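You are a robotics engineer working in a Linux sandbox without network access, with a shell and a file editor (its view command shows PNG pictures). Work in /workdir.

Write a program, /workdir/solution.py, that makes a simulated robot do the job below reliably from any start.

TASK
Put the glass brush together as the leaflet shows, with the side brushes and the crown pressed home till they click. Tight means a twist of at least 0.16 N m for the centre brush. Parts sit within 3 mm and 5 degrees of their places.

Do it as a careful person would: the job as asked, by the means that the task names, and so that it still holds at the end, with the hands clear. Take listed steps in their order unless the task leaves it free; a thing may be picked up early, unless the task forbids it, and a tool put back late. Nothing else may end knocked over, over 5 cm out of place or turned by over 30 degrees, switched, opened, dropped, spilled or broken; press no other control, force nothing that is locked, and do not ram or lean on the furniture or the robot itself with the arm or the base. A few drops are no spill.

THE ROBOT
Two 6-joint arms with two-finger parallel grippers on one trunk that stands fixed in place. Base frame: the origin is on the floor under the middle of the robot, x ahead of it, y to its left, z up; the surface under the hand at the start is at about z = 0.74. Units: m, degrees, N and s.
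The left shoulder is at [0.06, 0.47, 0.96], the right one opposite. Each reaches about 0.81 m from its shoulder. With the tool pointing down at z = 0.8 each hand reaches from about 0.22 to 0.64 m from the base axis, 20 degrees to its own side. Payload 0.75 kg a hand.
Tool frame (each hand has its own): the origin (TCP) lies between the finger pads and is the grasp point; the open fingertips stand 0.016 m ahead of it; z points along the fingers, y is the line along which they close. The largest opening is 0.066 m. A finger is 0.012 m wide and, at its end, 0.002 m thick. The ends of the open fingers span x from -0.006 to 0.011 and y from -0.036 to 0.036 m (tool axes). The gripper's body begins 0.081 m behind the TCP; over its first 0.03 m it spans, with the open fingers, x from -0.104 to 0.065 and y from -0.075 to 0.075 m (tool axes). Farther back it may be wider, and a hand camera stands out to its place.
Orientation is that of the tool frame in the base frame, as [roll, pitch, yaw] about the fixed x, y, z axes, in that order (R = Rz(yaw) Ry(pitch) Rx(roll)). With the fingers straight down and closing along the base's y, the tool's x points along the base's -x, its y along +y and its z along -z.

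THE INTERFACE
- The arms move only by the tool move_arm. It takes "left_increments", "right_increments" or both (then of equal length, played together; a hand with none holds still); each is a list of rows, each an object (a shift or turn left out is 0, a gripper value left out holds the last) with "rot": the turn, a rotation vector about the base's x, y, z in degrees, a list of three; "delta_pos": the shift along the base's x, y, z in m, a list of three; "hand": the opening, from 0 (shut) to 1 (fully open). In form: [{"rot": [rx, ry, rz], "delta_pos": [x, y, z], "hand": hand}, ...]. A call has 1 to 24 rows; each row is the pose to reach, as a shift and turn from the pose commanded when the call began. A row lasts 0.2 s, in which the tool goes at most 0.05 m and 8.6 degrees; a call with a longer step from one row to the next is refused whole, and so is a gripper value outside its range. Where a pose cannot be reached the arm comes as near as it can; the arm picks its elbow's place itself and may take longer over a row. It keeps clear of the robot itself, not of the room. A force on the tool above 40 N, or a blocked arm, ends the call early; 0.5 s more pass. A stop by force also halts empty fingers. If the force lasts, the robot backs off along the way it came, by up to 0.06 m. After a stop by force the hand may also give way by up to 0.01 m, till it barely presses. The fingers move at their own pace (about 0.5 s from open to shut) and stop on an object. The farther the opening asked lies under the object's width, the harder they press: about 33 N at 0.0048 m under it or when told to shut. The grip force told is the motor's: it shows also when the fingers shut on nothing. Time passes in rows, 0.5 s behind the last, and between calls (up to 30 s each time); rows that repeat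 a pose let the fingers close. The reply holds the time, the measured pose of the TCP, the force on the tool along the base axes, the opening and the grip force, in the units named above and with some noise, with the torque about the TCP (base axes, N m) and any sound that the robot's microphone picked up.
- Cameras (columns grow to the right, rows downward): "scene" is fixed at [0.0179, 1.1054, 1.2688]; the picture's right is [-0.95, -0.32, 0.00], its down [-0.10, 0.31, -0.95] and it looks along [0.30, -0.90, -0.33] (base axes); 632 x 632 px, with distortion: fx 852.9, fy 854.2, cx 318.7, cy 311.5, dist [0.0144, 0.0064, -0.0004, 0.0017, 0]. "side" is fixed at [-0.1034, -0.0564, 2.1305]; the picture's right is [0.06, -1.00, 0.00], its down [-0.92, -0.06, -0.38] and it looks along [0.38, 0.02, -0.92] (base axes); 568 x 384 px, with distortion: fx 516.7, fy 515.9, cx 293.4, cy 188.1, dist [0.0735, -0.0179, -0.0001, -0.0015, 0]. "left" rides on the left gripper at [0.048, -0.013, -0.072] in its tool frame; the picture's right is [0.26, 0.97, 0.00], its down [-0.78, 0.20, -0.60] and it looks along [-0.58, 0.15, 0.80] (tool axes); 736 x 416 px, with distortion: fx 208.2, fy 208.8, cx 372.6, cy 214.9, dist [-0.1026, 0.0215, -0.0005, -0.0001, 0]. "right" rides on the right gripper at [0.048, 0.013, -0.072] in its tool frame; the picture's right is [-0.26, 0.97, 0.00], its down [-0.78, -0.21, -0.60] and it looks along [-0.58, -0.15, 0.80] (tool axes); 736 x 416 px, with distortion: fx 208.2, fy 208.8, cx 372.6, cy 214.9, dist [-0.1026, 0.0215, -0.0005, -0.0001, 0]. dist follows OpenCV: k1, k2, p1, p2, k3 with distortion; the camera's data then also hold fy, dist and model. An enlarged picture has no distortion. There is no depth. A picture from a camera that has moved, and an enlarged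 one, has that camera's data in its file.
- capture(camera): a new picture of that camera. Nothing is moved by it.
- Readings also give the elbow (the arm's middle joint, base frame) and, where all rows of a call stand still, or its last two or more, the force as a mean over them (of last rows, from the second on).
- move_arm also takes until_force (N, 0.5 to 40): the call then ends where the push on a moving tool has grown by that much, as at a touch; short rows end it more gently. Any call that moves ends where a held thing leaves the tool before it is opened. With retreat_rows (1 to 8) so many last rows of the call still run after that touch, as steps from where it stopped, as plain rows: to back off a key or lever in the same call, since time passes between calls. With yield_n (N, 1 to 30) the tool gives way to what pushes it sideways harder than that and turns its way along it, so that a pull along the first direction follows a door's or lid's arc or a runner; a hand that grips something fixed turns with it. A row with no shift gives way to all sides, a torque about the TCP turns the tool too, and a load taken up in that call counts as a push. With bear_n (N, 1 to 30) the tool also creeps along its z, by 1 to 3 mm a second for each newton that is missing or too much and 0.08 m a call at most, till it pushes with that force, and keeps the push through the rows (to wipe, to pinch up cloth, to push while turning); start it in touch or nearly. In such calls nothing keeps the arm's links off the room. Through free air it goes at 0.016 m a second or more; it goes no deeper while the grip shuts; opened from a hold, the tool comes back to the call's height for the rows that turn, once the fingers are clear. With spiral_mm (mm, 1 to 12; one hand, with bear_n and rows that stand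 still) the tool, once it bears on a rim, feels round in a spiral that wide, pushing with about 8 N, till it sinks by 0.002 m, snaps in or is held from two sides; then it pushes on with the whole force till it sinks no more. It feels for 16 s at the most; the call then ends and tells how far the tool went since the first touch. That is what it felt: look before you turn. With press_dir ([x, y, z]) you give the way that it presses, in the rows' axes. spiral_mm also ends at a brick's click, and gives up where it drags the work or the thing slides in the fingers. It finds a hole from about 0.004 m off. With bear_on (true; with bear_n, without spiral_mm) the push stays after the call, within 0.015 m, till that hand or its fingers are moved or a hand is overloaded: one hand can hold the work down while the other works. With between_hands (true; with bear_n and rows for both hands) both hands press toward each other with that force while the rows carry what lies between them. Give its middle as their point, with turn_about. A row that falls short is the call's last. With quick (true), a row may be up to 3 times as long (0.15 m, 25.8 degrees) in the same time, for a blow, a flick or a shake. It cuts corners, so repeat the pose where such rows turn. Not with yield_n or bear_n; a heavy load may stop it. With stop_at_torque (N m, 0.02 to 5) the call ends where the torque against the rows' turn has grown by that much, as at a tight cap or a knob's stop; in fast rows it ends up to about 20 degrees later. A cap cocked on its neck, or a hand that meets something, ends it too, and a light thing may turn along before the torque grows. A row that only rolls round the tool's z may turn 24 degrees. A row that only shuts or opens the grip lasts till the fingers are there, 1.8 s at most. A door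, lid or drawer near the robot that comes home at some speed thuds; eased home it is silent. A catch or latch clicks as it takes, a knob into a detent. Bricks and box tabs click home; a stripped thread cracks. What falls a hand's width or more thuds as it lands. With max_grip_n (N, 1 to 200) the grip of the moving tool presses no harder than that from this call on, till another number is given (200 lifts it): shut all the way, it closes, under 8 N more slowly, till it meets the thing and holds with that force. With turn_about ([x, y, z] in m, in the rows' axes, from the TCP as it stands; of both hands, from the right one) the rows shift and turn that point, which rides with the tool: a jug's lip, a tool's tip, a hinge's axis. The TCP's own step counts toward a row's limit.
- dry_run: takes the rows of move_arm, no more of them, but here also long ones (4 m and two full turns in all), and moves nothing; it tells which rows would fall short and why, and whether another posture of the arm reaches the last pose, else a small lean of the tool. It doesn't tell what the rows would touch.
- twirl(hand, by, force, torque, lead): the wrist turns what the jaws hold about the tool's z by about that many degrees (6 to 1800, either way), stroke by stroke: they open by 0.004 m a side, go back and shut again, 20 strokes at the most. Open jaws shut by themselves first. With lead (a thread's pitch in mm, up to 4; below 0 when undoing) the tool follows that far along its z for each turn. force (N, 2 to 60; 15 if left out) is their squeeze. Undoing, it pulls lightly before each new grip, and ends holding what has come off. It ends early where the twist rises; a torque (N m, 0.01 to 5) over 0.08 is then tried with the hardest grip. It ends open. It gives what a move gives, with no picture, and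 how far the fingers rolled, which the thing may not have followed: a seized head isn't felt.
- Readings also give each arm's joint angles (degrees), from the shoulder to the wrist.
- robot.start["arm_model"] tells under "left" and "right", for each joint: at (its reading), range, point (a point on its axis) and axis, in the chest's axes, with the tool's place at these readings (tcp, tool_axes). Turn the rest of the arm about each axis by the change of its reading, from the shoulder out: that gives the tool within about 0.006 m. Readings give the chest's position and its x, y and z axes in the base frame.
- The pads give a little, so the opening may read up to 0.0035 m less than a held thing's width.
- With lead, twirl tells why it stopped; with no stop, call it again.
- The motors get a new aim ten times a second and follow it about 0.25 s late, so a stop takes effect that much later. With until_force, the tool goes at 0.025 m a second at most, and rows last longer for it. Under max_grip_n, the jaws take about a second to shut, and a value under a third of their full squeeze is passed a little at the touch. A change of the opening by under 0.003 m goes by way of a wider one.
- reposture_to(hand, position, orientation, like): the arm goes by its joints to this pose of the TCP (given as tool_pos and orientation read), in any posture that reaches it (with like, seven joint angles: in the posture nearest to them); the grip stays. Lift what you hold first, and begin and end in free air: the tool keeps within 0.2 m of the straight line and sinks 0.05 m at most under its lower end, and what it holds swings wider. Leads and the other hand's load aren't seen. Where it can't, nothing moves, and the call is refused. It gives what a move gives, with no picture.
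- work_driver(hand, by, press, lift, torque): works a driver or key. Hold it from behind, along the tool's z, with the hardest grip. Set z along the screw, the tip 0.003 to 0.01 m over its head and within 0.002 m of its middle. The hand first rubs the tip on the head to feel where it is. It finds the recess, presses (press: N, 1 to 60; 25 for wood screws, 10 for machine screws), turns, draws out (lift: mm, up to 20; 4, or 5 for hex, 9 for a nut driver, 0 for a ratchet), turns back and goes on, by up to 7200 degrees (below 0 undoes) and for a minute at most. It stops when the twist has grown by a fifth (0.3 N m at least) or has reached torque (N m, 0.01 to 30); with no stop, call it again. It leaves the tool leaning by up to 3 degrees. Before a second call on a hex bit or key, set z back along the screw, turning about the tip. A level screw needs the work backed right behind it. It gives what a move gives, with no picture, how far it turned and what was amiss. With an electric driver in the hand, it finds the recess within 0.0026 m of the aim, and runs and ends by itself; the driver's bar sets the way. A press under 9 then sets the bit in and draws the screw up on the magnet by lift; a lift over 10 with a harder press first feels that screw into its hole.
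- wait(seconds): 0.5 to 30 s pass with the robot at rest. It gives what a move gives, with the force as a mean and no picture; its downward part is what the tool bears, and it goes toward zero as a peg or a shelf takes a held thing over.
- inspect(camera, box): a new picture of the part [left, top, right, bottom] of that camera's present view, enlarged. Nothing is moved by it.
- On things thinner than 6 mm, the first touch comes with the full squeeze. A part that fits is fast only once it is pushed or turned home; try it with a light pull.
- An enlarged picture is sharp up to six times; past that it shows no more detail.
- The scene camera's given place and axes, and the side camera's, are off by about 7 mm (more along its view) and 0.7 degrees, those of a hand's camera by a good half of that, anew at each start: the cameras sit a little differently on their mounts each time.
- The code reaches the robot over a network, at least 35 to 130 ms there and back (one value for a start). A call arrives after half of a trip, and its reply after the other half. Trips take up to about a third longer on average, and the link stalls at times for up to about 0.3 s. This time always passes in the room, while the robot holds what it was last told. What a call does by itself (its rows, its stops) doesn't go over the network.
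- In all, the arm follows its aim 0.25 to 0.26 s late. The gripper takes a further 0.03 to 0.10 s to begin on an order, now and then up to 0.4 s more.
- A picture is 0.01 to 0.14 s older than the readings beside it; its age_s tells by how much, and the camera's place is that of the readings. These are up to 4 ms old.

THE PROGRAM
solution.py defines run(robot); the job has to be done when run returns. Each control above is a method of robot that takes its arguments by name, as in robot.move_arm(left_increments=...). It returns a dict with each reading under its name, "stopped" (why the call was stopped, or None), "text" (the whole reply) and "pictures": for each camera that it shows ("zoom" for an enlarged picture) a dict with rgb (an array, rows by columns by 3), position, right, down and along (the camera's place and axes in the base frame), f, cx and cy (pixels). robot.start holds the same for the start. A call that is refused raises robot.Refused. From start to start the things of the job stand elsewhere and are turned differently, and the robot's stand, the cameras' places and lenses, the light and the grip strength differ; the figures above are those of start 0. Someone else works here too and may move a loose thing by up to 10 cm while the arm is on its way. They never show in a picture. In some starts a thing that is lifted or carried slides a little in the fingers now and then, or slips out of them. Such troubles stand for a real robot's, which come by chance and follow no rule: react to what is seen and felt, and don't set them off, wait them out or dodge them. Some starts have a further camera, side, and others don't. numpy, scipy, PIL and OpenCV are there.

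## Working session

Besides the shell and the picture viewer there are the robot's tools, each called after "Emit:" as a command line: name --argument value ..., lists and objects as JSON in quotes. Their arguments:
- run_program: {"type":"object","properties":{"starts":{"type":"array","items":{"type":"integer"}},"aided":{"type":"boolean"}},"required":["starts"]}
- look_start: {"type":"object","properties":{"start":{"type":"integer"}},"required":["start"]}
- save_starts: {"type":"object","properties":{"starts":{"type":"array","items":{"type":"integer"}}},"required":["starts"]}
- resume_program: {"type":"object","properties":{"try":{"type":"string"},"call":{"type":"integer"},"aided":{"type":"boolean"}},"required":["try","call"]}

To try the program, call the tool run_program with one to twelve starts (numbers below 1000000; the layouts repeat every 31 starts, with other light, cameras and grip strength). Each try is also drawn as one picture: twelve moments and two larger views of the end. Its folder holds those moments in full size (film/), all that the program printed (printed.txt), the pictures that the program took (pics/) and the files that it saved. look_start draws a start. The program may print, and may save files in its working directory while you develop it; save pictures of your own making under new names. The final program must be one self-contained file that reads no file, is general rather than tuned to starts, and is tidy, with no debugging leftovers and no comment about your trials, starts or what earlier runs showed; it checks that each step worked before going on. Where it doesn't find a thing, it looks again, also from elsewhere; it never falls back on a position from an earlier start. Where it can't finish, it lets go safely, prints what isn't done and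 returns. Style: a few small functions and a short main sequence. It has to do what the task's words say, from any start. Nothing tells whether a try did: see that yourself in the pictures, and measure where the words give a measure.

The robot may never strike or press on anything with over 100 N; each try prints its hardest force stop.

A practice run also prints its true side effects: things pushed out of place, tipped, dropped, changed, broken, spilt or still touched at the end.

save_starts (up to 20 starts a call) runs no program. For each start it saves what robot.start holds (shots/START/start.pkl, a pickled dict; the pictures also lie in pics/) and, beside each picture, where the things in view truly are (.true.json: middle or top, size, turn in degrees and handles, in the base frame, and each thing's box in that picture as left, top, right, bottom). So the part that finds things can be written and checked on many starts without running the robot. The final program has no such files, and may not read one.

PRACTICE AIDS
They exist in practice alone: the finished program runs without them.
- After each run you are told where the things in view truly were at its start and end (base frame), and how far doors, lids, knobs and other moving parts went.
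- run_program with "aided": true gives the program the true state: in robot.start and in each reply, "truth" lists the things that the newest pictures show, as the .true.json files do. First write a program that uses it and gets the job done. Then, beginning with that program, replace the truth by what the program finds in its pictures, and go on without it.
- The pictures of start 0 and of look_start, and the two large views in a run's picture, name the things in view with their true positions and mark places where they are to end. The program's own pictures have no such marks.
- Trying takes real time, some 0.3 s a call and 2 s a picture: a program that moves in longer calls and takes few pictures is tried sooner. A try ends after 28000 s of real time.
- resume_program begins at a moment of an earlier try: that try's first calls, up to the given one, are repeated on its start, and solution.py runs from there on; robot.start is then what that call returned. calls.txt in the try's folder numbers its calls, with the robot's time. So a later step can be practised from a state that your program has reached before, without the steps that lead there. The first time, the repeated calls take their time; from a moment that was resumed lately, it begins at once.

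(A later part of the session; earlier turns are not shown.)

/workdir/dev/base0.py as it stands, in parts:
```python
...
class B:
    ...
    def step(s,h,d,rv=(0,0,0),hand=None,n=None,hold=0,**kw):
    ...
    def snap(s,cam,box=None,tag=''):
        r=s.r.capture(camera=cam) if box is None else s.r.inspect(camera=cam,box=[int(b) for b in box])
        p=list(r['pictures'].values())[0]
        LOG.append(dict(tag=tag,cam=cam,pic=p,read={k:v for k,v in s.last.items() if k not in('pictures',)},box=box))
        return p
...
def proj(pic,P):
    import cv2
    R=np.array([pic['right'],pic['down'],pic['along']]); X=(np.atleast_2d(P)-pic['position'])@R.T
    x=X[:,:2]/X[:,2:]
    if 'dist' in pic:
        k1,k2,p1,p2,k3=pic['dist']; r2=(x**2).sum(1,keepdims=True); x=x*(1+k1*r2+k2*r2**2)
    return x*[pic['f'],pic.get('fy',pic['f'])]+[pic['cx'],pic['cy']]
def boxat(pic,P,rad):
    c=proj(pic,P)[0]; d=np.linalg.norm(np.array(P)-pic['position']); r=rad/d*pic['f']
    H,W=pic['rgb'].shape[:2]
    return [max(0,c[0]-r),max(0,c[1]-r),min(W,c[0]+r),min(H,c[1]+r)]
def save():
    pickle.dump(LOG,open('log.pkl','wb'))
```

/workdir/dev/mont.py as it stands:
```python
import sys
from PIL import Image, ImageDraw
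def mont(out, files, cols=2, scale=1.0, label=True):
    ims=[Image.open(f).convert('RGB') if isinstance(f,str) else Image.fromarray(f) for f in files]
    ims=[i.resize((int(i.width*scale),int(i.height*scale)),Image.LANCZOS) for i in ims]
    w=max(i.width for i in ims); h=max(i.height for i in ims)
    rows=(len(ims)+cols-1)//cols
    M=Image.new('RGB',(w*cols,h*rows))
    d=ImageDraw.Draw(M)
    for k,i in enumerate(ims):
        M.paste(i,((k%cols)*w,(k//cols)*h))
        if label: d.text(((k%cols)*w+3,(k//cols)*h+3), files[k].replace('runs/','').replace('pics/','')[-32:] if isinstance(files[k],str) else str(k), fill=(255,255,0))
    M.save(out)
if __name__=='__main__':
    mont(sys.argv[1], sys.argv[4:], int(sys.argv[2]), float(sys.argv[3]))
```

Emit:
run_program --starts '[0]' --aided true

```text
start 0: the program ran to its end; ended at 32 s after 46 calls; force stops 0; side effects: none; picture: runs/003_start0/film.png
truly, at the start (base frame, m): brush base middle [0.444, -0.076, 0.763], turned -86.0 degrees; guide ring middle [0.478, -0.444, 0.754], turned 84.0 degrees; centre brush middle [0.563, -0.223, 0.827], turned 56.0 degrees; crown brush middle [0.352, -0.223, 0.767], turned 101.0 degrees; side brush middle [0.363, 0.31, 0.819], turned -31.0 degrees; side brush middle [0.526, 0.063, 0.819], turned -153.0 degrees; side brush middle [0.341, 0.023, 0.763], turned 79.0 degrees; side brush middle [0.411, 0.2, 0.771], turned 98.0 degrees; side brush board middle [0.433, 0.185, 0.753], turned -92.0 degrees; centre brush board middle [0.435, -0.34, 0.752], turned -90.0 degrees
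truly, at the end (base frame, m): brush base middle [0.444, -0.076, 0.763], turned -86.0 degrees; guide ring middle [0.478, -0.444, 0.754], turned 84.0 degrees; centre brush middle [0.563, -0.223, 0.827], turned 56.0 degrees; crown brush middle [0.352, -0.223, 0.767], turned 101.0 degrees; side brush middle [0.363, 0.31, 0.819], turned -31.0 degrees; side brush middle [0.526, 0.063, 0.819], turned -153.0 degrees; side brush middle [0.341, 0.023, 0.763], turned 79.0 degrees; side brush middle [0.411, 0.2, 0.771], turned 98.0 degrees; centre brush board middle [0.435, -0.34, 0.752], turned -90.0 degrees; glass brush leaflet middle [0.726, -0.138, 0.873], turned -91.0 degrees; side brush board middle [0.433, 0.185, 0.753], turned -92.0 degrees
urn about the tool's z of: [200.0, -140.0]
chest position: [-0.0002, 0.0, 0.9599]
chest axes: [[1.0, 0.0, 0.0], [0.0, 1.0, 0.0], [0.0, 0.0, 1.0]] []
pose 0
right err [-4.2 -2.1  0.9] [ 0.1  0.9 -0.2] F [-8.6, -8.7, -2.2] t 3.4
right err [ 0.7  0.5 -0.3] [0.4 0.1 0. ] F [-8.5, -9.2, -2.1] t 4.1
right err [2.4 0.4 0. ] [ 0.1 -0.1  0. ] F [-7.3, -9.5, -4.0] t 4.9
[49.2, 21.3, 0.0, 76.0, 0.0, 82.5, 4.2]
pose 1
right err [ 0.9 -0.6  5.6] [ 0.2 -0.4 -0. ] F [1.6, 1.0, 4.0] t 6.0
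right err [ 0.7 -0.3 -1.6] [-0.2 -0.1  0. ] F [-2.1, -2.9, 2.8] t 6.8
right err [ 0.4 -0.1 -1.9] [-0.1  0.   0. ] F [1.2, 1.5, 3.3] t 7.6
[49.4, 23.3, 0.0, 82.9, -0.1, 73.9, 4.4]
pose 2
right err [-4.  -0.6 -2. ] [-0.2  0.2 -0. ] F [-9.4, -9.9, -0.6] t 8.7
right err [0.2 1.  0.1] [0.3 0.1 0. ] F [-10.8, -10.4, -2.0] t 9.5
right err [ 1.1  0.4 -0.2] [ 0.1 -0.1  0.1] F [-3.6, -4.0, 1.4] t 10.2
[47.4, 33.1, 0.0, 72.2, 0.0, 74.6, 2.3]
pose 3
right err [  0.2   0.6 -16.6] [-1.3  2.3 -0.2] F [2.3, 3.1, -4.8] t 13.6
right err [ 2.  -0.3  2.6] [0.1 0.2 0.2] F [12.1, 11.6, 2.3] t 14.3
right err [-0.2  0.   0.6] [-0.1  0.1  0.2] F [11.5, 12.5, 2.0] t 15.1
[45.9, 27.7, 0.0, 71.5, -0.1, 80.9, -89.4]
pose 4
right err [-3.9 -0.6 12. ] [ 1.3  2.4 -4.3] F [-8.2, -7.8, -1.5] t 18.4
right err [-2.9  0.3 10.8] [ 1.4  2.4 -4.3] F [-15.8, -16.2, -6.7] t 19.2
right err [-3.3  0.9 10.9] [ 1.1  2.2 -4.1] F [3.1, 1.9, 3.8] t 19.9
[45.2, 48.5, 0.0, 30.6, 2.4, 101.4, -175.3]
pose 5
right err [-4.6  2.6 32.6] [-11.4  13.9  -3.5] F [16.0, 15.6, 1.7] t 21.0
right err [-4.1  2.8 22.6] [-7.6  8.8 -3.2] F [13.7, 14.2, 1.1] t 22.0
right err [-5.3  2.8 16.6] [-5.9  6.3 -2.7] F [11.8, 12.9, 0.2] t 22.8
[46.6, 35.6, 0.0, 65.3, -0.8, 67.7, -175.5]
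pose 6
right err [-1.8  1.9  5. ] [0.3 0.2 0.4] F [8.1, 9.0, -3.8] t 24.5
right err [0.4 0.9 5.8] [ 0.5 -0.4  0.1] F [6.3, 6.6, -1.2] t 25.2
right err [ 1.8 -0.9  5.5] [ 0.5 -0.8 -0.4] F [4.1, 4.8, 0.8] t 26.0
[46.0, 18.0, 0.0, 109.5, -10.4, 6.7, -168.8]
pose 7
right err [27.9 35.2 -2.1] [-16.1  16.2  -0.4] F [6.2, 7.7, -3.1] t 27.0
right err [18.4 21.6 -2.9] [-10.1  10.9   0.9] F [7.2, 7.4, -3.1] t 28.1
right err [11.2  9.  -0.2] [-4.3  5.7  1.4] F [6.6, 7.5, -5.1] t 29.0
[43.7, 15.9, 0.0, 127.7, -6.1, -26.7, -174.8]
pose 8
right err [ 26.3  20.7 -11.4] [-12.4  16.2   1.4] F [6.6, 5.8, -4.1] t 30.1
right err [23.7 16.3 -4.2] [-9.9 13.6  1.6] F [3.5, 3.6, -0.5] t 30.9
right err [21.4 13.4  4. ] [-7.3 11.   1.9] F [1.6, 2.2, 4.7] t 31.6
[42.3, 15.9, 0.0, 135.5, -6.3, -48.7, -174.1]
```

```bash
cd /workdir; R=$(ls -d runs/* | tail -1); cat $R/printed.txt; ls $R $R/pics
```

```text
(array([ 0.3164, -0.1585,  1.0353]), array([[-1.    , -0.0018, -0.0087],
       [-0.0017,  1.    , -0.007 ],
       [ 0.0087, -0.007 , -0.9999]]))
t: 1.4
left_tool_pos: [0.3496, 0.2993, 1.0681]
left_orientation: [179.5, -0.9, -180.0]
left_force: [9.5, -5.3, 2.5]
left_moment: [-0.1, -0.29, 0.01]
left_width: 0.0661
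left_gripper_force: 0.1
left_joint angles: [30.5, -3.8, 0.0, 92.9, 0.0, 91.9, 30.5]
left_elbow: [0.0939, 0.45, 1.2631]
right_tool_pos: [0.3164, -0.1585, 1.0353]
right_orientation: [-179.6, -0.5, -179.9]
right_force: [-0.4, -0.1, -1.3]
right_moment: [0.14, -0.08, 0.02]
right_width: 0.0661
right_gripper_force: 0.0
right_joint angles: [50.5, 9.0, 0.0, 83.2, 0.2, 88.4, 50.3]
right_elbow: [0.1271, -0.3881, 1.247]
left joints allow a turn about the tool's z of: [200.0, -140.0]
chest position: [-0.0002, 0.0, 0.9599]
chest axes: [[1.0, 0.0, 0.0], [0.0, 1.0, 0.0], [0.0, 0.0, 1.0]] []
pose 0
right err [-4.2 -2.1  0.9] [ 0.1  0.9 -0.2] F [-8.6, -8.7, -2.2] t 3.4
right err [ 0.7  0.5 -0.3] [0.4 0.1 0. ] F [-8.5, -9.2, -2.1] t 4.1
right err [2.4 0.4 0. ] [ 0.1 -0.1  0. ] F [-7.3, -9.5, -4.0] t 4.9
[49.2, 21.3, 0.0, 76.0, 0.0, 82.5, 4.2]
pose 1
right err [ 0.9 -0.6  5.6] [ 0.2 -0.4 -0. ] F [1.6, 1.0, 4.0] t 6.0
right err [ 0.7 -0.3 -1.6] [-0.2 -0.1  0. ] F [-2.1, -2.9, 2.8] t 6.8
right err [ 0.4 -0.1 -1.9] [-0.1  0.   0. ] F [1.2, 1.5, 3.3] t 7.6
[49.4, 23.3, 0.0, 82.9, -0.1, 73.9, 4.4]
pose 2
right err [-4.  -0.6 -2. ] [-0.2  0.2 -0. ] F [-9.4, -9.9, -0.6] t 8.7
right err [0.2 1.  0.1] [0.3 0.1 0. ] F [-10.8, -10.4, -2.0] t 9.5
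right err [ 1.1  0.4 -0.2] [ 0.1 -0.1  0.1] F [-3.6, -4.0, 1.4] t 10.2
[47.4, 33.1, 0.0, 72.2, 0.0, 74.6, 2.3]
pose 3
right err [  0.2   0.6 -16.6] [-1.3  2.3 -0.2] F [2.3, 3.1, -4.8] t 13.6
right err [ 2.  -0.3  2.6] [0.1 0.2 0.2] F [12.1, 11.6, 2.3] t 14.3
right err [-0.2  0.   0.6] [-0.1  0.1  0.2] F [11.5, 12.5, 2.0] t 15.1
[45.9, 27.7, 0.0, 71.5, -0.1, 80.9, -89.4]
pose 4
right err [-3.9 -0.6 12. ] [ 1.3  2.4 -4.3] F [-8.2, -7.8, -1.5] t 18.4
right err [-2.9  0.3 10.8] [ 1.4  2.4 -4.3] F [-15.8, -16.2, -6.7] t 19.2
right err [-3.3  0.9 10.9] [ 1.1  2.2 -4.1] F [3.1, 1.9, 3.8] t 19.9
[45.2, 48.5, 0.0, 30.6, 2.4, 101.4, -175.3]
pose 5
right err [-4.6  2.6 32.6] [-11.4  13.9  -3.5] F [16.0, 15.6, 1.7] t 21.0
right err [-4.1  2.8 22.6] [-7.6  8.8 -3.2] F [13.7, 14.2, 1.1] t 22.0
right err [-5.3  2.8 16.6] [-5.9  6.3 -2.7] F [11.8, 12.9, 0.2] t 22.8
[46.6, 35.6, 0.0, 65.3, -0.8, 67.7, -175.5]
pose 6
right err [-1.8  1.9  5. ] [0.3 0.2 0.4] F [8.1, 9.0, -3.8] t 24.5
right err [0.4 0.9 5.8] [ 0.5 -0.4  0.1] F [6.3, 6.6, -1.2] t 25.2
right err [ 1.8 -0.9  5.5] [ 0.5 -0.8 -0.4] F [4.1, 4.8, 0.8] t 26.0
[46.0, 18.0, 0.0, 109.5, -10.4, 6.7, -168.8]
pose 7
right err [27.9 35.2 -2.1] [-16.1  16.2  -0.4] F [6.2, 7.7, -3.1] t 27.0
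right err [18.4 21.6 -2.9] [-10.1  10.9   0.9] F [7.2, 7.4, -3.1] t 28.1
right err [11.2  9.  -0.2] [-4.3  5.7  1.4] F [6.6, 7.5, -5.1] t 29.0
[43.7, 15.9, 0.0, 127.7, -6.1, -26.7, -174.8]
pose 8
right err [ 26.3  20.7 -11.4] [-12.4  16.2   1.4] F [6.6, 5.8, -4.1] t 30.1
right err [23.7 16.3 -4.2] [-9.9 13.6  1.6] F [3.5, 3.6, -0.5] t 30.9
right err [21.4 13.4  4. ] [-7.3 11.   1.9] F [1.6, 2.2, 4.7] t 31.6
[42.3, 15.9, 0.0, 135.5, -6.3, -48.7, -174.1]
runs/003_start0:
calls.txt
film
film.png
log.pkl
pics
printed.txt
solution.py

runs/003_start0/pics:
000_left.json
000_left.png
000_right.json
000_right.png
000_scene.json
000_scene.png
000_side.json
000_side.png
005_right.json
005_right.png
006_zoom.json
006_zoom.png
011_right.json
011_right.png
012_zoom.json
012_zoom.png
017_right.json
017_right.png
018_zoom.json
018_zoom.png
022_right.json
022_right.png
023_zoom.json
023_zoom.png
028_right.json
028_right.png
029_zoom.json
029_zoom.png
033_right.json
033_right.png
034_zoom.json
034_zoom.png
039_right.json
039_right.png
040_zoom.json
040_zoom.png
044_right.json
044_right.png
045_zoom.json
045_zoom.png
050_right.json
050_right.png
051_zoom.json
051_zoom.png
```

```bash
cd /workdir; P=runs/003_start0/pics; python3 dev/mont.py /tmp/a.png 3 0.9 $P/005_right.png $P/006_zoom.png $P/012_zoom.png $P/017_right.png $P/018_zoom.png $P/023_zoom.png $P/028_right.png $P/039_right.png $P/050_right.png; cat $P/018_zoom.json
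```

```text
{"position": [0.3576, -0.1249, 0.9721], "right": [-0.5028, 0.8644, 0.0002], "down": [0.6932, 0.4031, 0.5975], "along": [0.5163, 0.3006, -0.8019], "f": 458.7, "cx": 371.7, "cy": 307.3, "age_s": 0.024}
```

View /tmp/a.png

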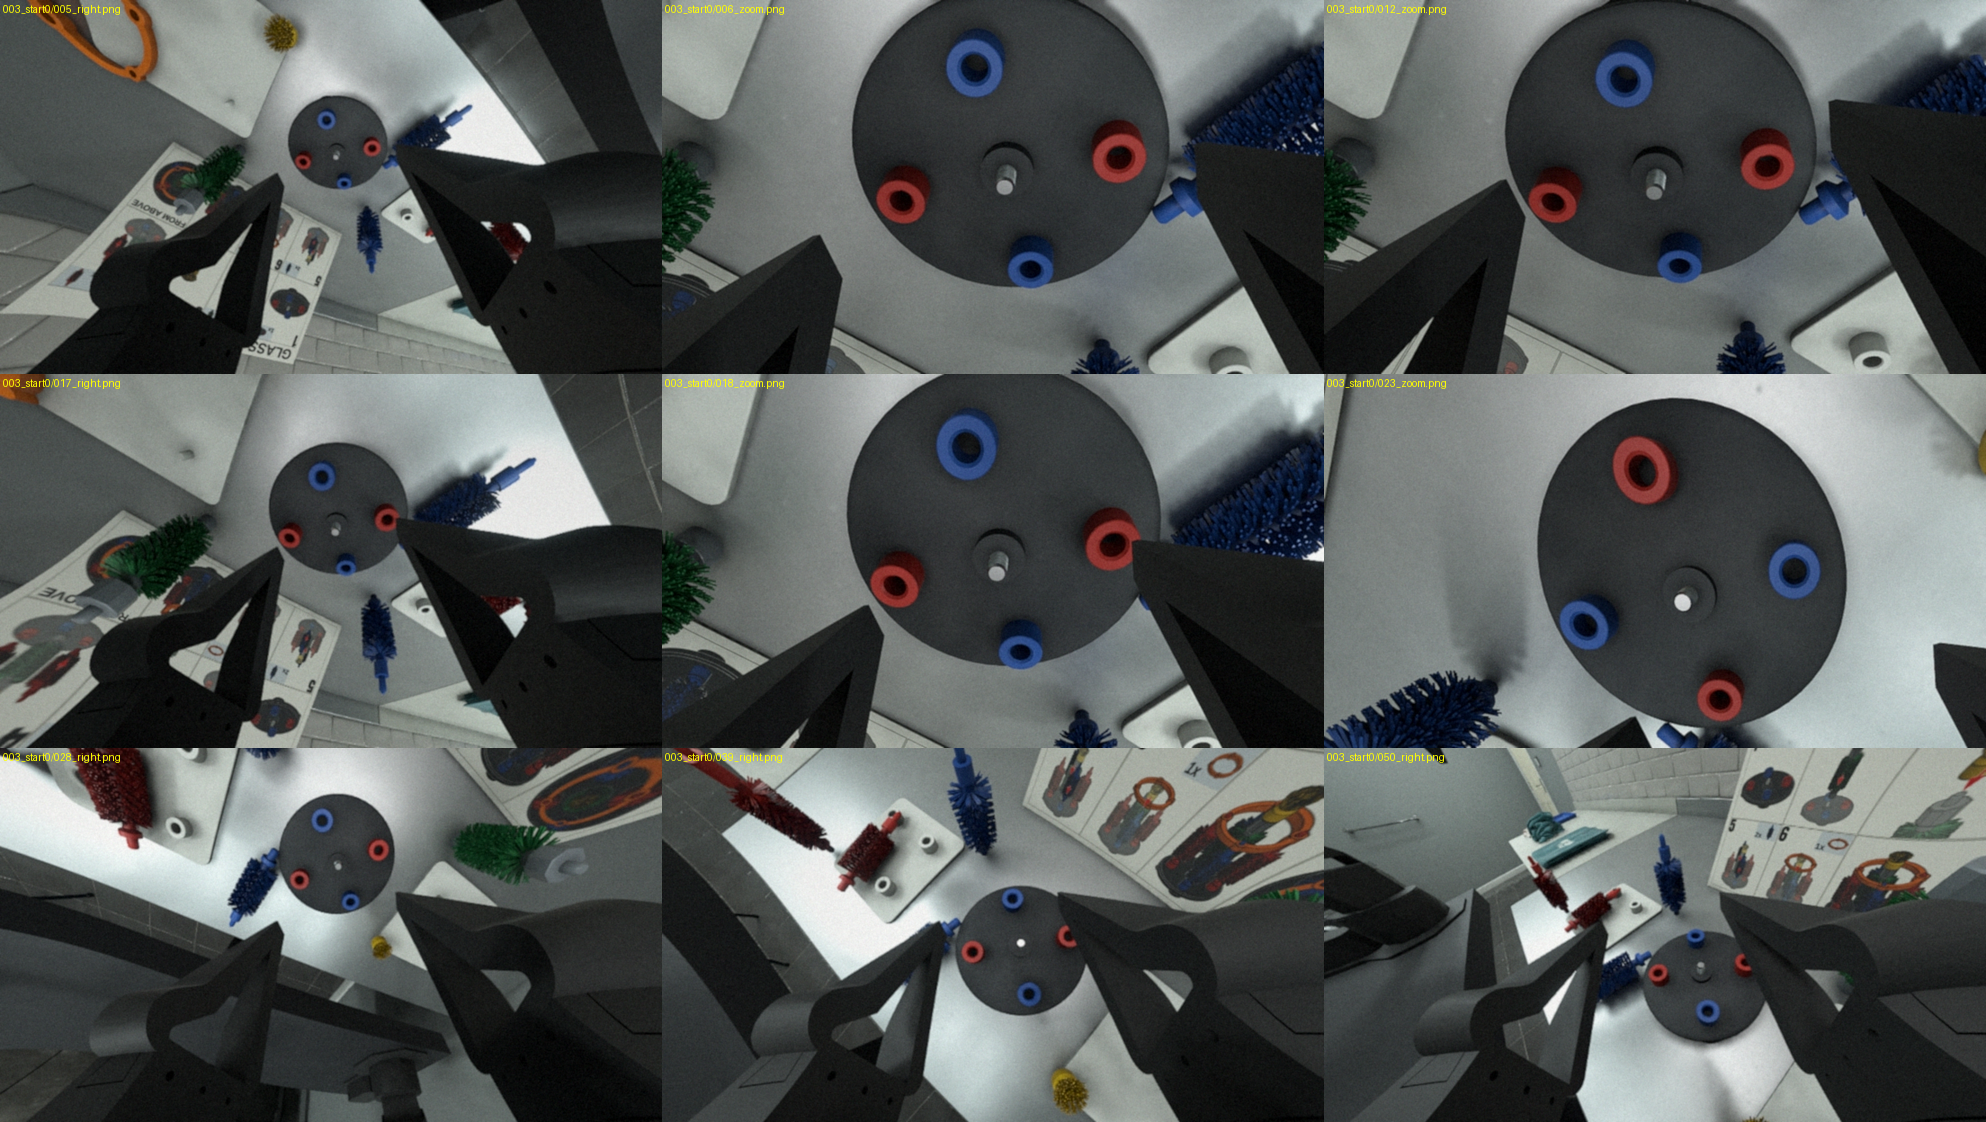

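```bash
cd /workdir; cat dev/base0.py - > solution.py <<'E'
def run(robot):
    b=B(robot)
    b.step('left',[-0.05,0.15,0.05]); b.step('right',[-0.05,-0.0,0.08])
    pic=robot.start['pictures']['scene']
    for t in robot.start['truth']:
        if 'board' in t['name'] or 'leaf' in t['name']: continue
        b.snap('scene',boxat(pic,t['centre'],max(t['size'])*0.62),tag=t['name'])
        if 'ring' in t['name'] or 'base' in t['name']:
            b.snap('side',boxat(robot.start['pictures']['side'],t['centre'],0.1),tag=t['name'])
    save()
E
```

```text
(no output)
```

Emit:
run_program --starts '[0,1]' --aided true

```text
start 0: the program ran to its end; ended at 4 s after 12 calls; force stops 0; side effects: none; picture: runs/004_start0/film.png
truly, at the start (base frame, m): brush base middle [0.444, -0.076, 0.763], turned -86.0 degrees; guide ring middle [0.478, -0.444, 0.754], turned 84.0 degrees; centre brush middle [0.563, -0.223, 0.827], turned 56.0 degrees; crown brush middle [0.352, -0.223, 0.767], turned 101.0 degrees; side brush middle [0.363, 0.31, 0.819], turned -31.0 degrees; side brush middle [0.526, 0.063, 0.819], turned -153.0 degrees; side brush middle [0.341, 0.023, 0.763], turned 79.0 degrees; side brush middle [0.411, 0.2, 0.771], turned 98.0 degrees; side brush board middle [0.433, 0.185, 0.753], turned -92.0 degrees; centre brush board middle [0.435, -0.34, 0.752], turned -90.0 degrees
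truly, at the end (base frame, m): brush base middle [0.444, -0.076, 0.763], turned -86.0 degrees; guide ring middle [0.478, -0.444, 0.754], turned 84.0 degrees; centre brush middle [0.563, -0.223, 0.827], turned 56.0 degrees; crown brush middle [0.352, -0.223, 0.767], turned 101.0 degrees; side brush middle [0.363, 0.31, 0.819], turned -31.0 degrees; side brush middle [0.526, 0.063, 0.819], turned -153.0 degrees; side brush middle [0.341, 0.023, 0.763], turned 79.0 degrees; side brush middle [0.411, 0.2, 0.771], turned 98.0 degrees; side brush board middle [0.433, 0.185, 0.753], turned -92.0 degrees; centre brush board middle [0.435, -0.34, 0.752], turned -90.0 degrees

start 1: the program ran to its end; ended at 4 s after 12 calls; force stops 0; side effects: none; picture: runs/004_start1/film.png
truly, at the start (base frame, m): brush base middle [0.467, -0.055, 0.763], turned -80.0 degrees; guide ring middle [0.383, -0.472, 0.753], turned 130.0 degrees; centre brush middle [0.568, -0.37, 0.767], turned -101.0 degrees; crown brush middle [0.535, -0.213, 0.759], turned 121.0 degrees; side brush middle [0.331, 0.159, 0.771], turned -177.0 degrees; side brush middle [0.318, -0.069, 0.819], turned -63.0 degrees; side brush middle [0.463, 0.327, 0.819], turned -95.0 degrees; side brush middle [0.527, 0.153, 0.819], turned 18.0 degrees; side brush board middle [0.324, 0.178, 0.753], turned -91.0 degrees; centre brush board middle [0.38, -0.338, 0.752], turned -92.0 degrees; glass brush leaflet middle [0.698, -0.061, 0.873], turned -96.0 degrees
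truly, at the end (base frame, m): brush base middle [0.467, -0.055, 0.763], turned -80.0 degrees; guide ring middle [0.383, -0.472, 0.753], turned 130.0 degrees; centre brush middle [0.568, -0.37, 0.767], turned -101.0 degrees; crown brush middle [0.535, -0.213, 0.759], turned 121.0 degrees; side brush middle [0.331, 0.159, 0.771], turned -177.0 degrees; side brush middle [0.318, -0.069, 0.819], turned -63.0 degrees; side brush middle [0.463, 0.327, 0.819], turned -95.0 degrees; side brush middle [0.527, 0.153, 0.819], turned 18.0 degrees; side brush board middle [0.324, 0.178, 0.753], turned -91.0 degrees; centre brush board middle [0.38, -0.338, 0.752], turned -92.0 degrees
```

```bash
cd /workdir; ls runs; python3 dev/mont.py /tmp/a.png 4 0.8 runs/004_start0/pics/*zoom.png
```

```text
002_start0
003_start0
004_start0
004_start1
```

View /tmp/a.png

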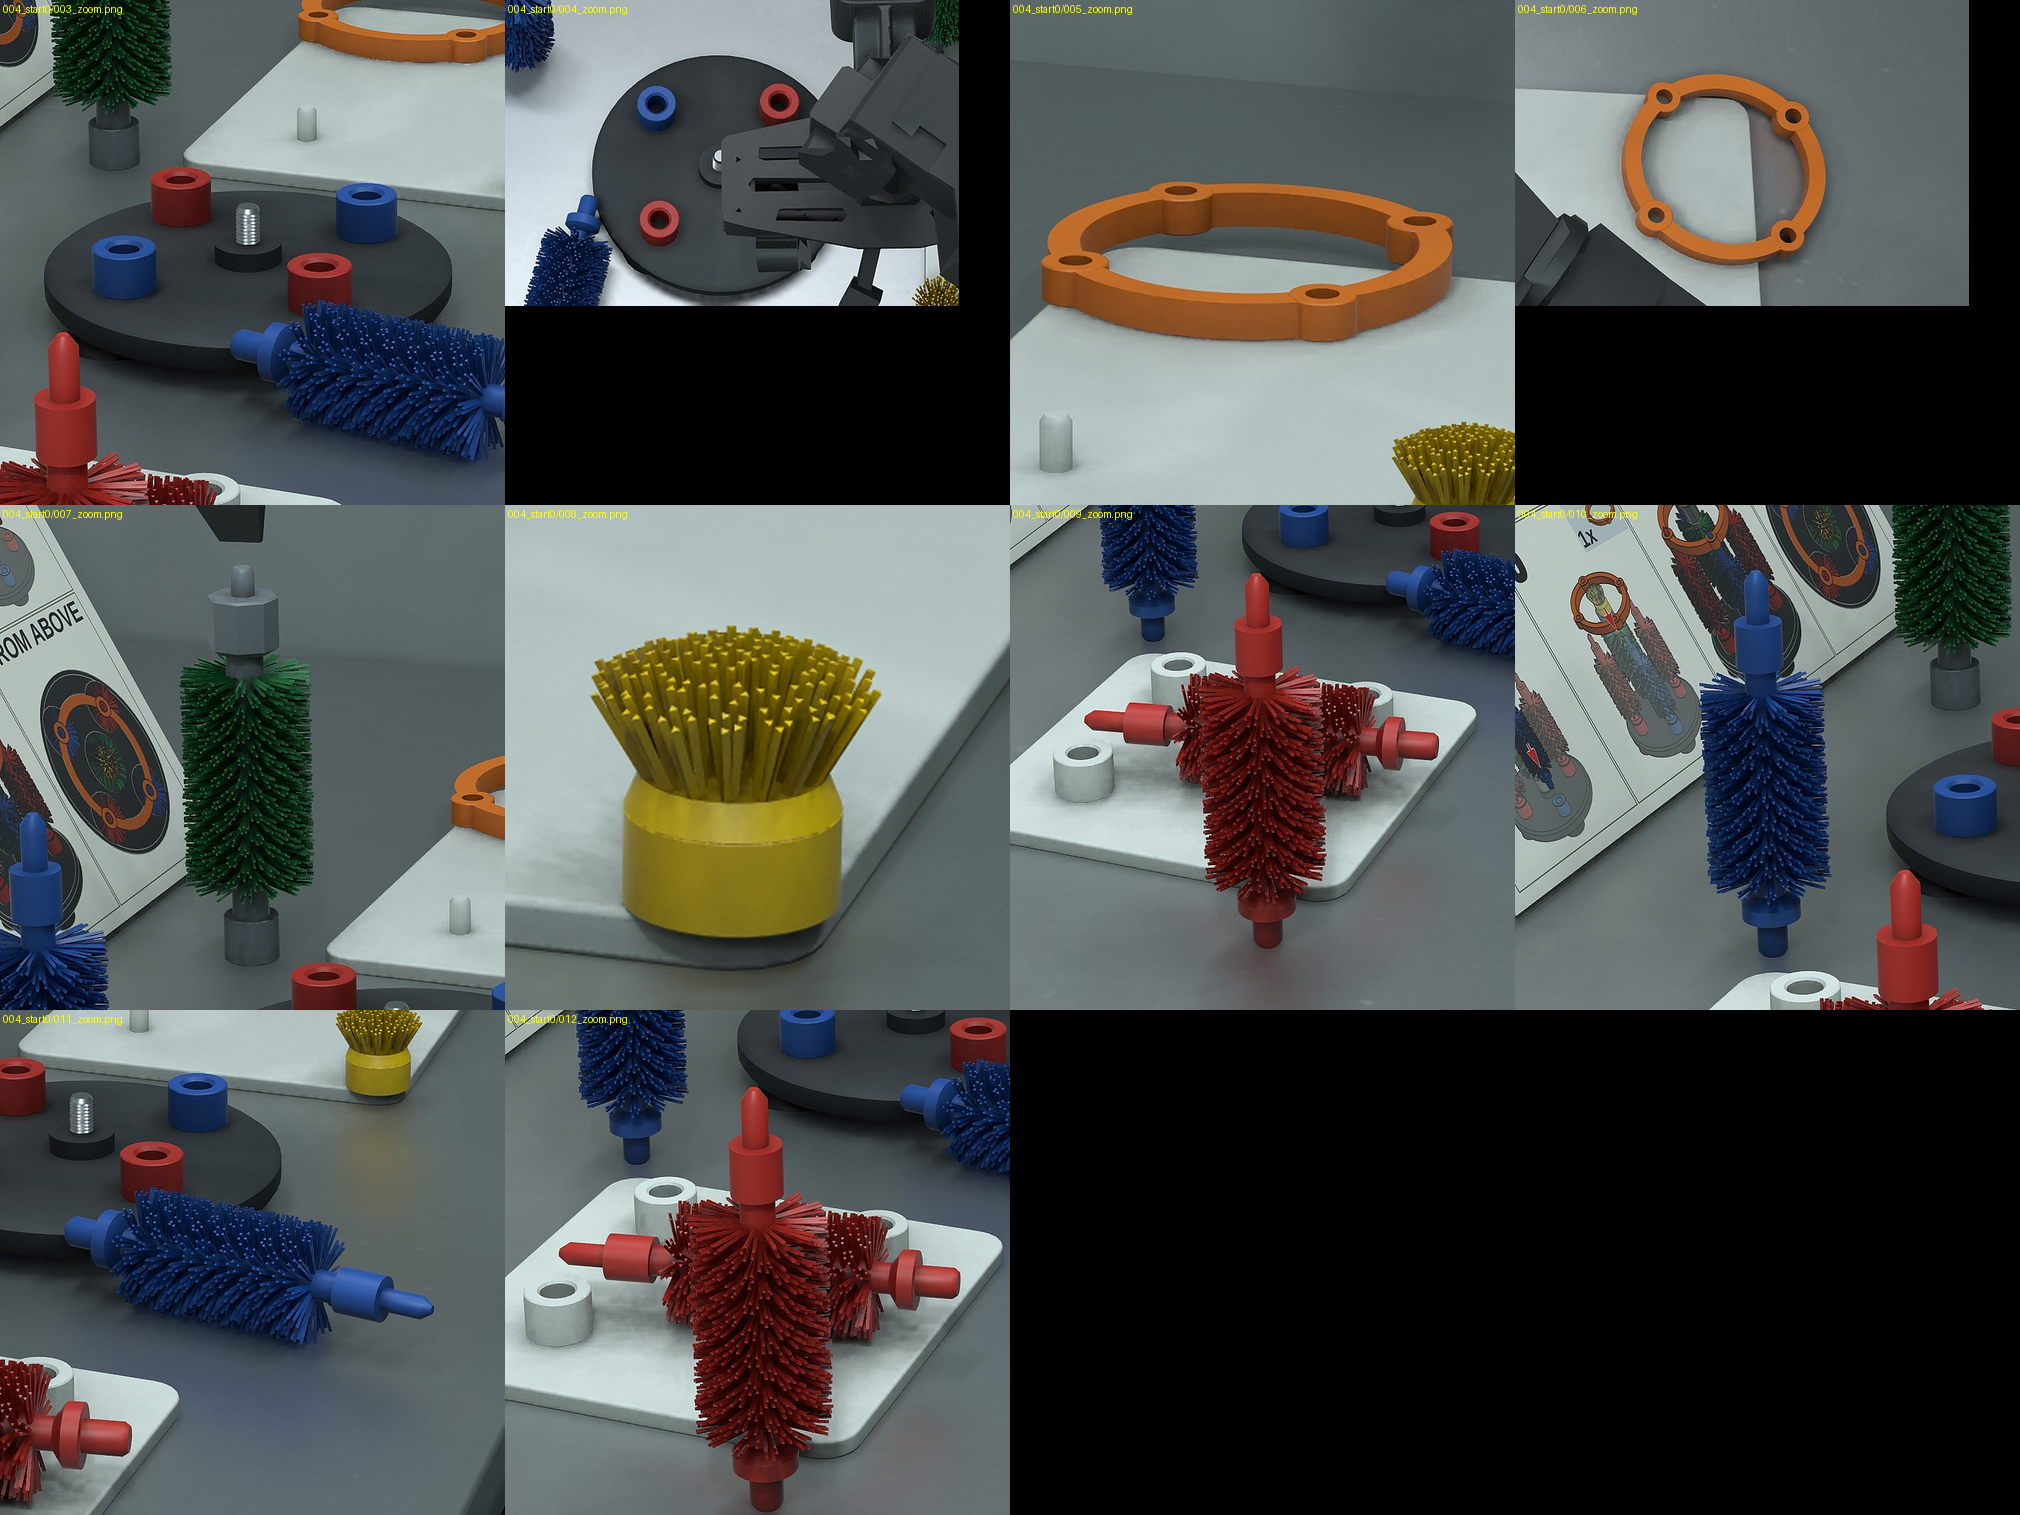

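```bash
cd /workdir; cat > dev/rect.py <<'E'
import sys,pickle,numpy as np,cv2
sys.path.insert(0,'dev')
from base0 import proj
def rect(pic,O,u,v,ur,vr,s=6,grid=5):
    U,V=np.meshgrid(np.arange(ur[0],ur[1],1/s),np.arange(vr[1],vr[0],-1/s))
    P=np.array(O)+(U.reshape(-1,1)*u+V.reshape(-1,1)*v)/1000
    q=proj(pic,P).astype(np.float32).reshape(*U.shape,2)
    im=cv2.remap(pic['rgb'],q[...,0],q[...,1],cv2.INTER_CUBIC)
    im=(255*(im/255.)**0.7).astype(np.uint8)
    ov=im.copy()
    for a in range(int(np.ceil(ur[0]/grid))*grid,int(ur[1]),grid):
        x=int(round((a-ur[0])*s)); cv2.line(ov,(x,0),(x,im.shape[0]),(255,255,255),1)
    for a in range(int(np.ceil(vr[0]/grid))*grid,int(vr[1]),grid):
        y=int(round((vr[1]-a)*s)); cv2.line(ov,(0,y),(im.shape[1],y),(255,255,255),1)
    im=cv2.addWeighted(im,0.75,ov,0.25,0)
    for a in range(int(np.ceil(vr[0]/10))*10,int(vr[1]),10):
        y=int(round((vr[1]-a)*s)); cv2.putText(im,str(a),(0,y+4),0,0.4,(255,255,0),1)
    for a in range(int(np.ceil(ur[0]/10))*10,int(ur[1]),10):
        x=int(round((a-ur[0])*s)); cv2.putText(im,str(a),(x-8,im.shape[0]-4),0,0.4,(255,255,0),1)
    return im
def ray(pic,uv):
    d=np.array(pic['along'])+(uv[0]-pic['cx'])/pic['f']*np.array(pic['right'])+(uv[1]-pic['cy'])/pic['f']*np.array(pic['down'])
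    return d/np.linalg.norm(d)
def anchor(pic,uv,P):
    p=dict(pic); d=ray(pic,uv); dist=np.linalg.norm(np.array(P)-pic['position']); p['position']=np.array(P)-d*dist; return p
if __name__=='__main__':
    L=pickle.load(open('runs/004_start0/log.pkl','rb'))
    ims=[]
    for k,uv,P,z0,vr in [(7,((1756-1515)/.8,(570-505)/.8),(0.526,0.063,0.898),0.74,(-10,180)),(4,(243/.8,(568-505)/.8),(0.563,-0.223,0.914),0.74,(-10,180))]:
        pic=anchor(L[k]['pic'],uv,P); d=np.array(P)-pic['position']; u=np.cross(d,[0,0,1]); u/=np.linalg.norm(u)
        ims.append(rect(pic,(P[0],P[1],z0),u,np.array([0,0,1.]),(-35,35),vr,s=7))
    k,uv,P=(0,(247/.8,205/.8),(0.444,-0.076,0.786))
    pic=anchor(L[k]['pic'],uv,P); d=np.array(P)-pic['position']; u=np.cross(d,[0,0,1]); u/=np.linalg.norm(u)
    a=rect(pic,(P[0],P[1],0.74),u,np.array([0,0,1.]),(-95,45),(-25,70),s=7)
    k,uv,P=(5,((733-505)/.8,(900-505)/.8),(0.352,-0.223,0.748))
    pic=anchor(L[k]['pic'],uv,P); d=np.array(P)-pic['position']; u=np.cross(d,[0,0,1]); u/=np.linalg.norm(u)
    c=rect(pic,P,u,np.array([0,0,1.]),(-35,35),(-5,42.5),s=14)
    cv2.imwrite('/tmp/a.png',np.hstack(ims+[np.vstack([a,c])])[...,::-1])
E
python3 dev/rect.py
```

```text
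(no output)
```

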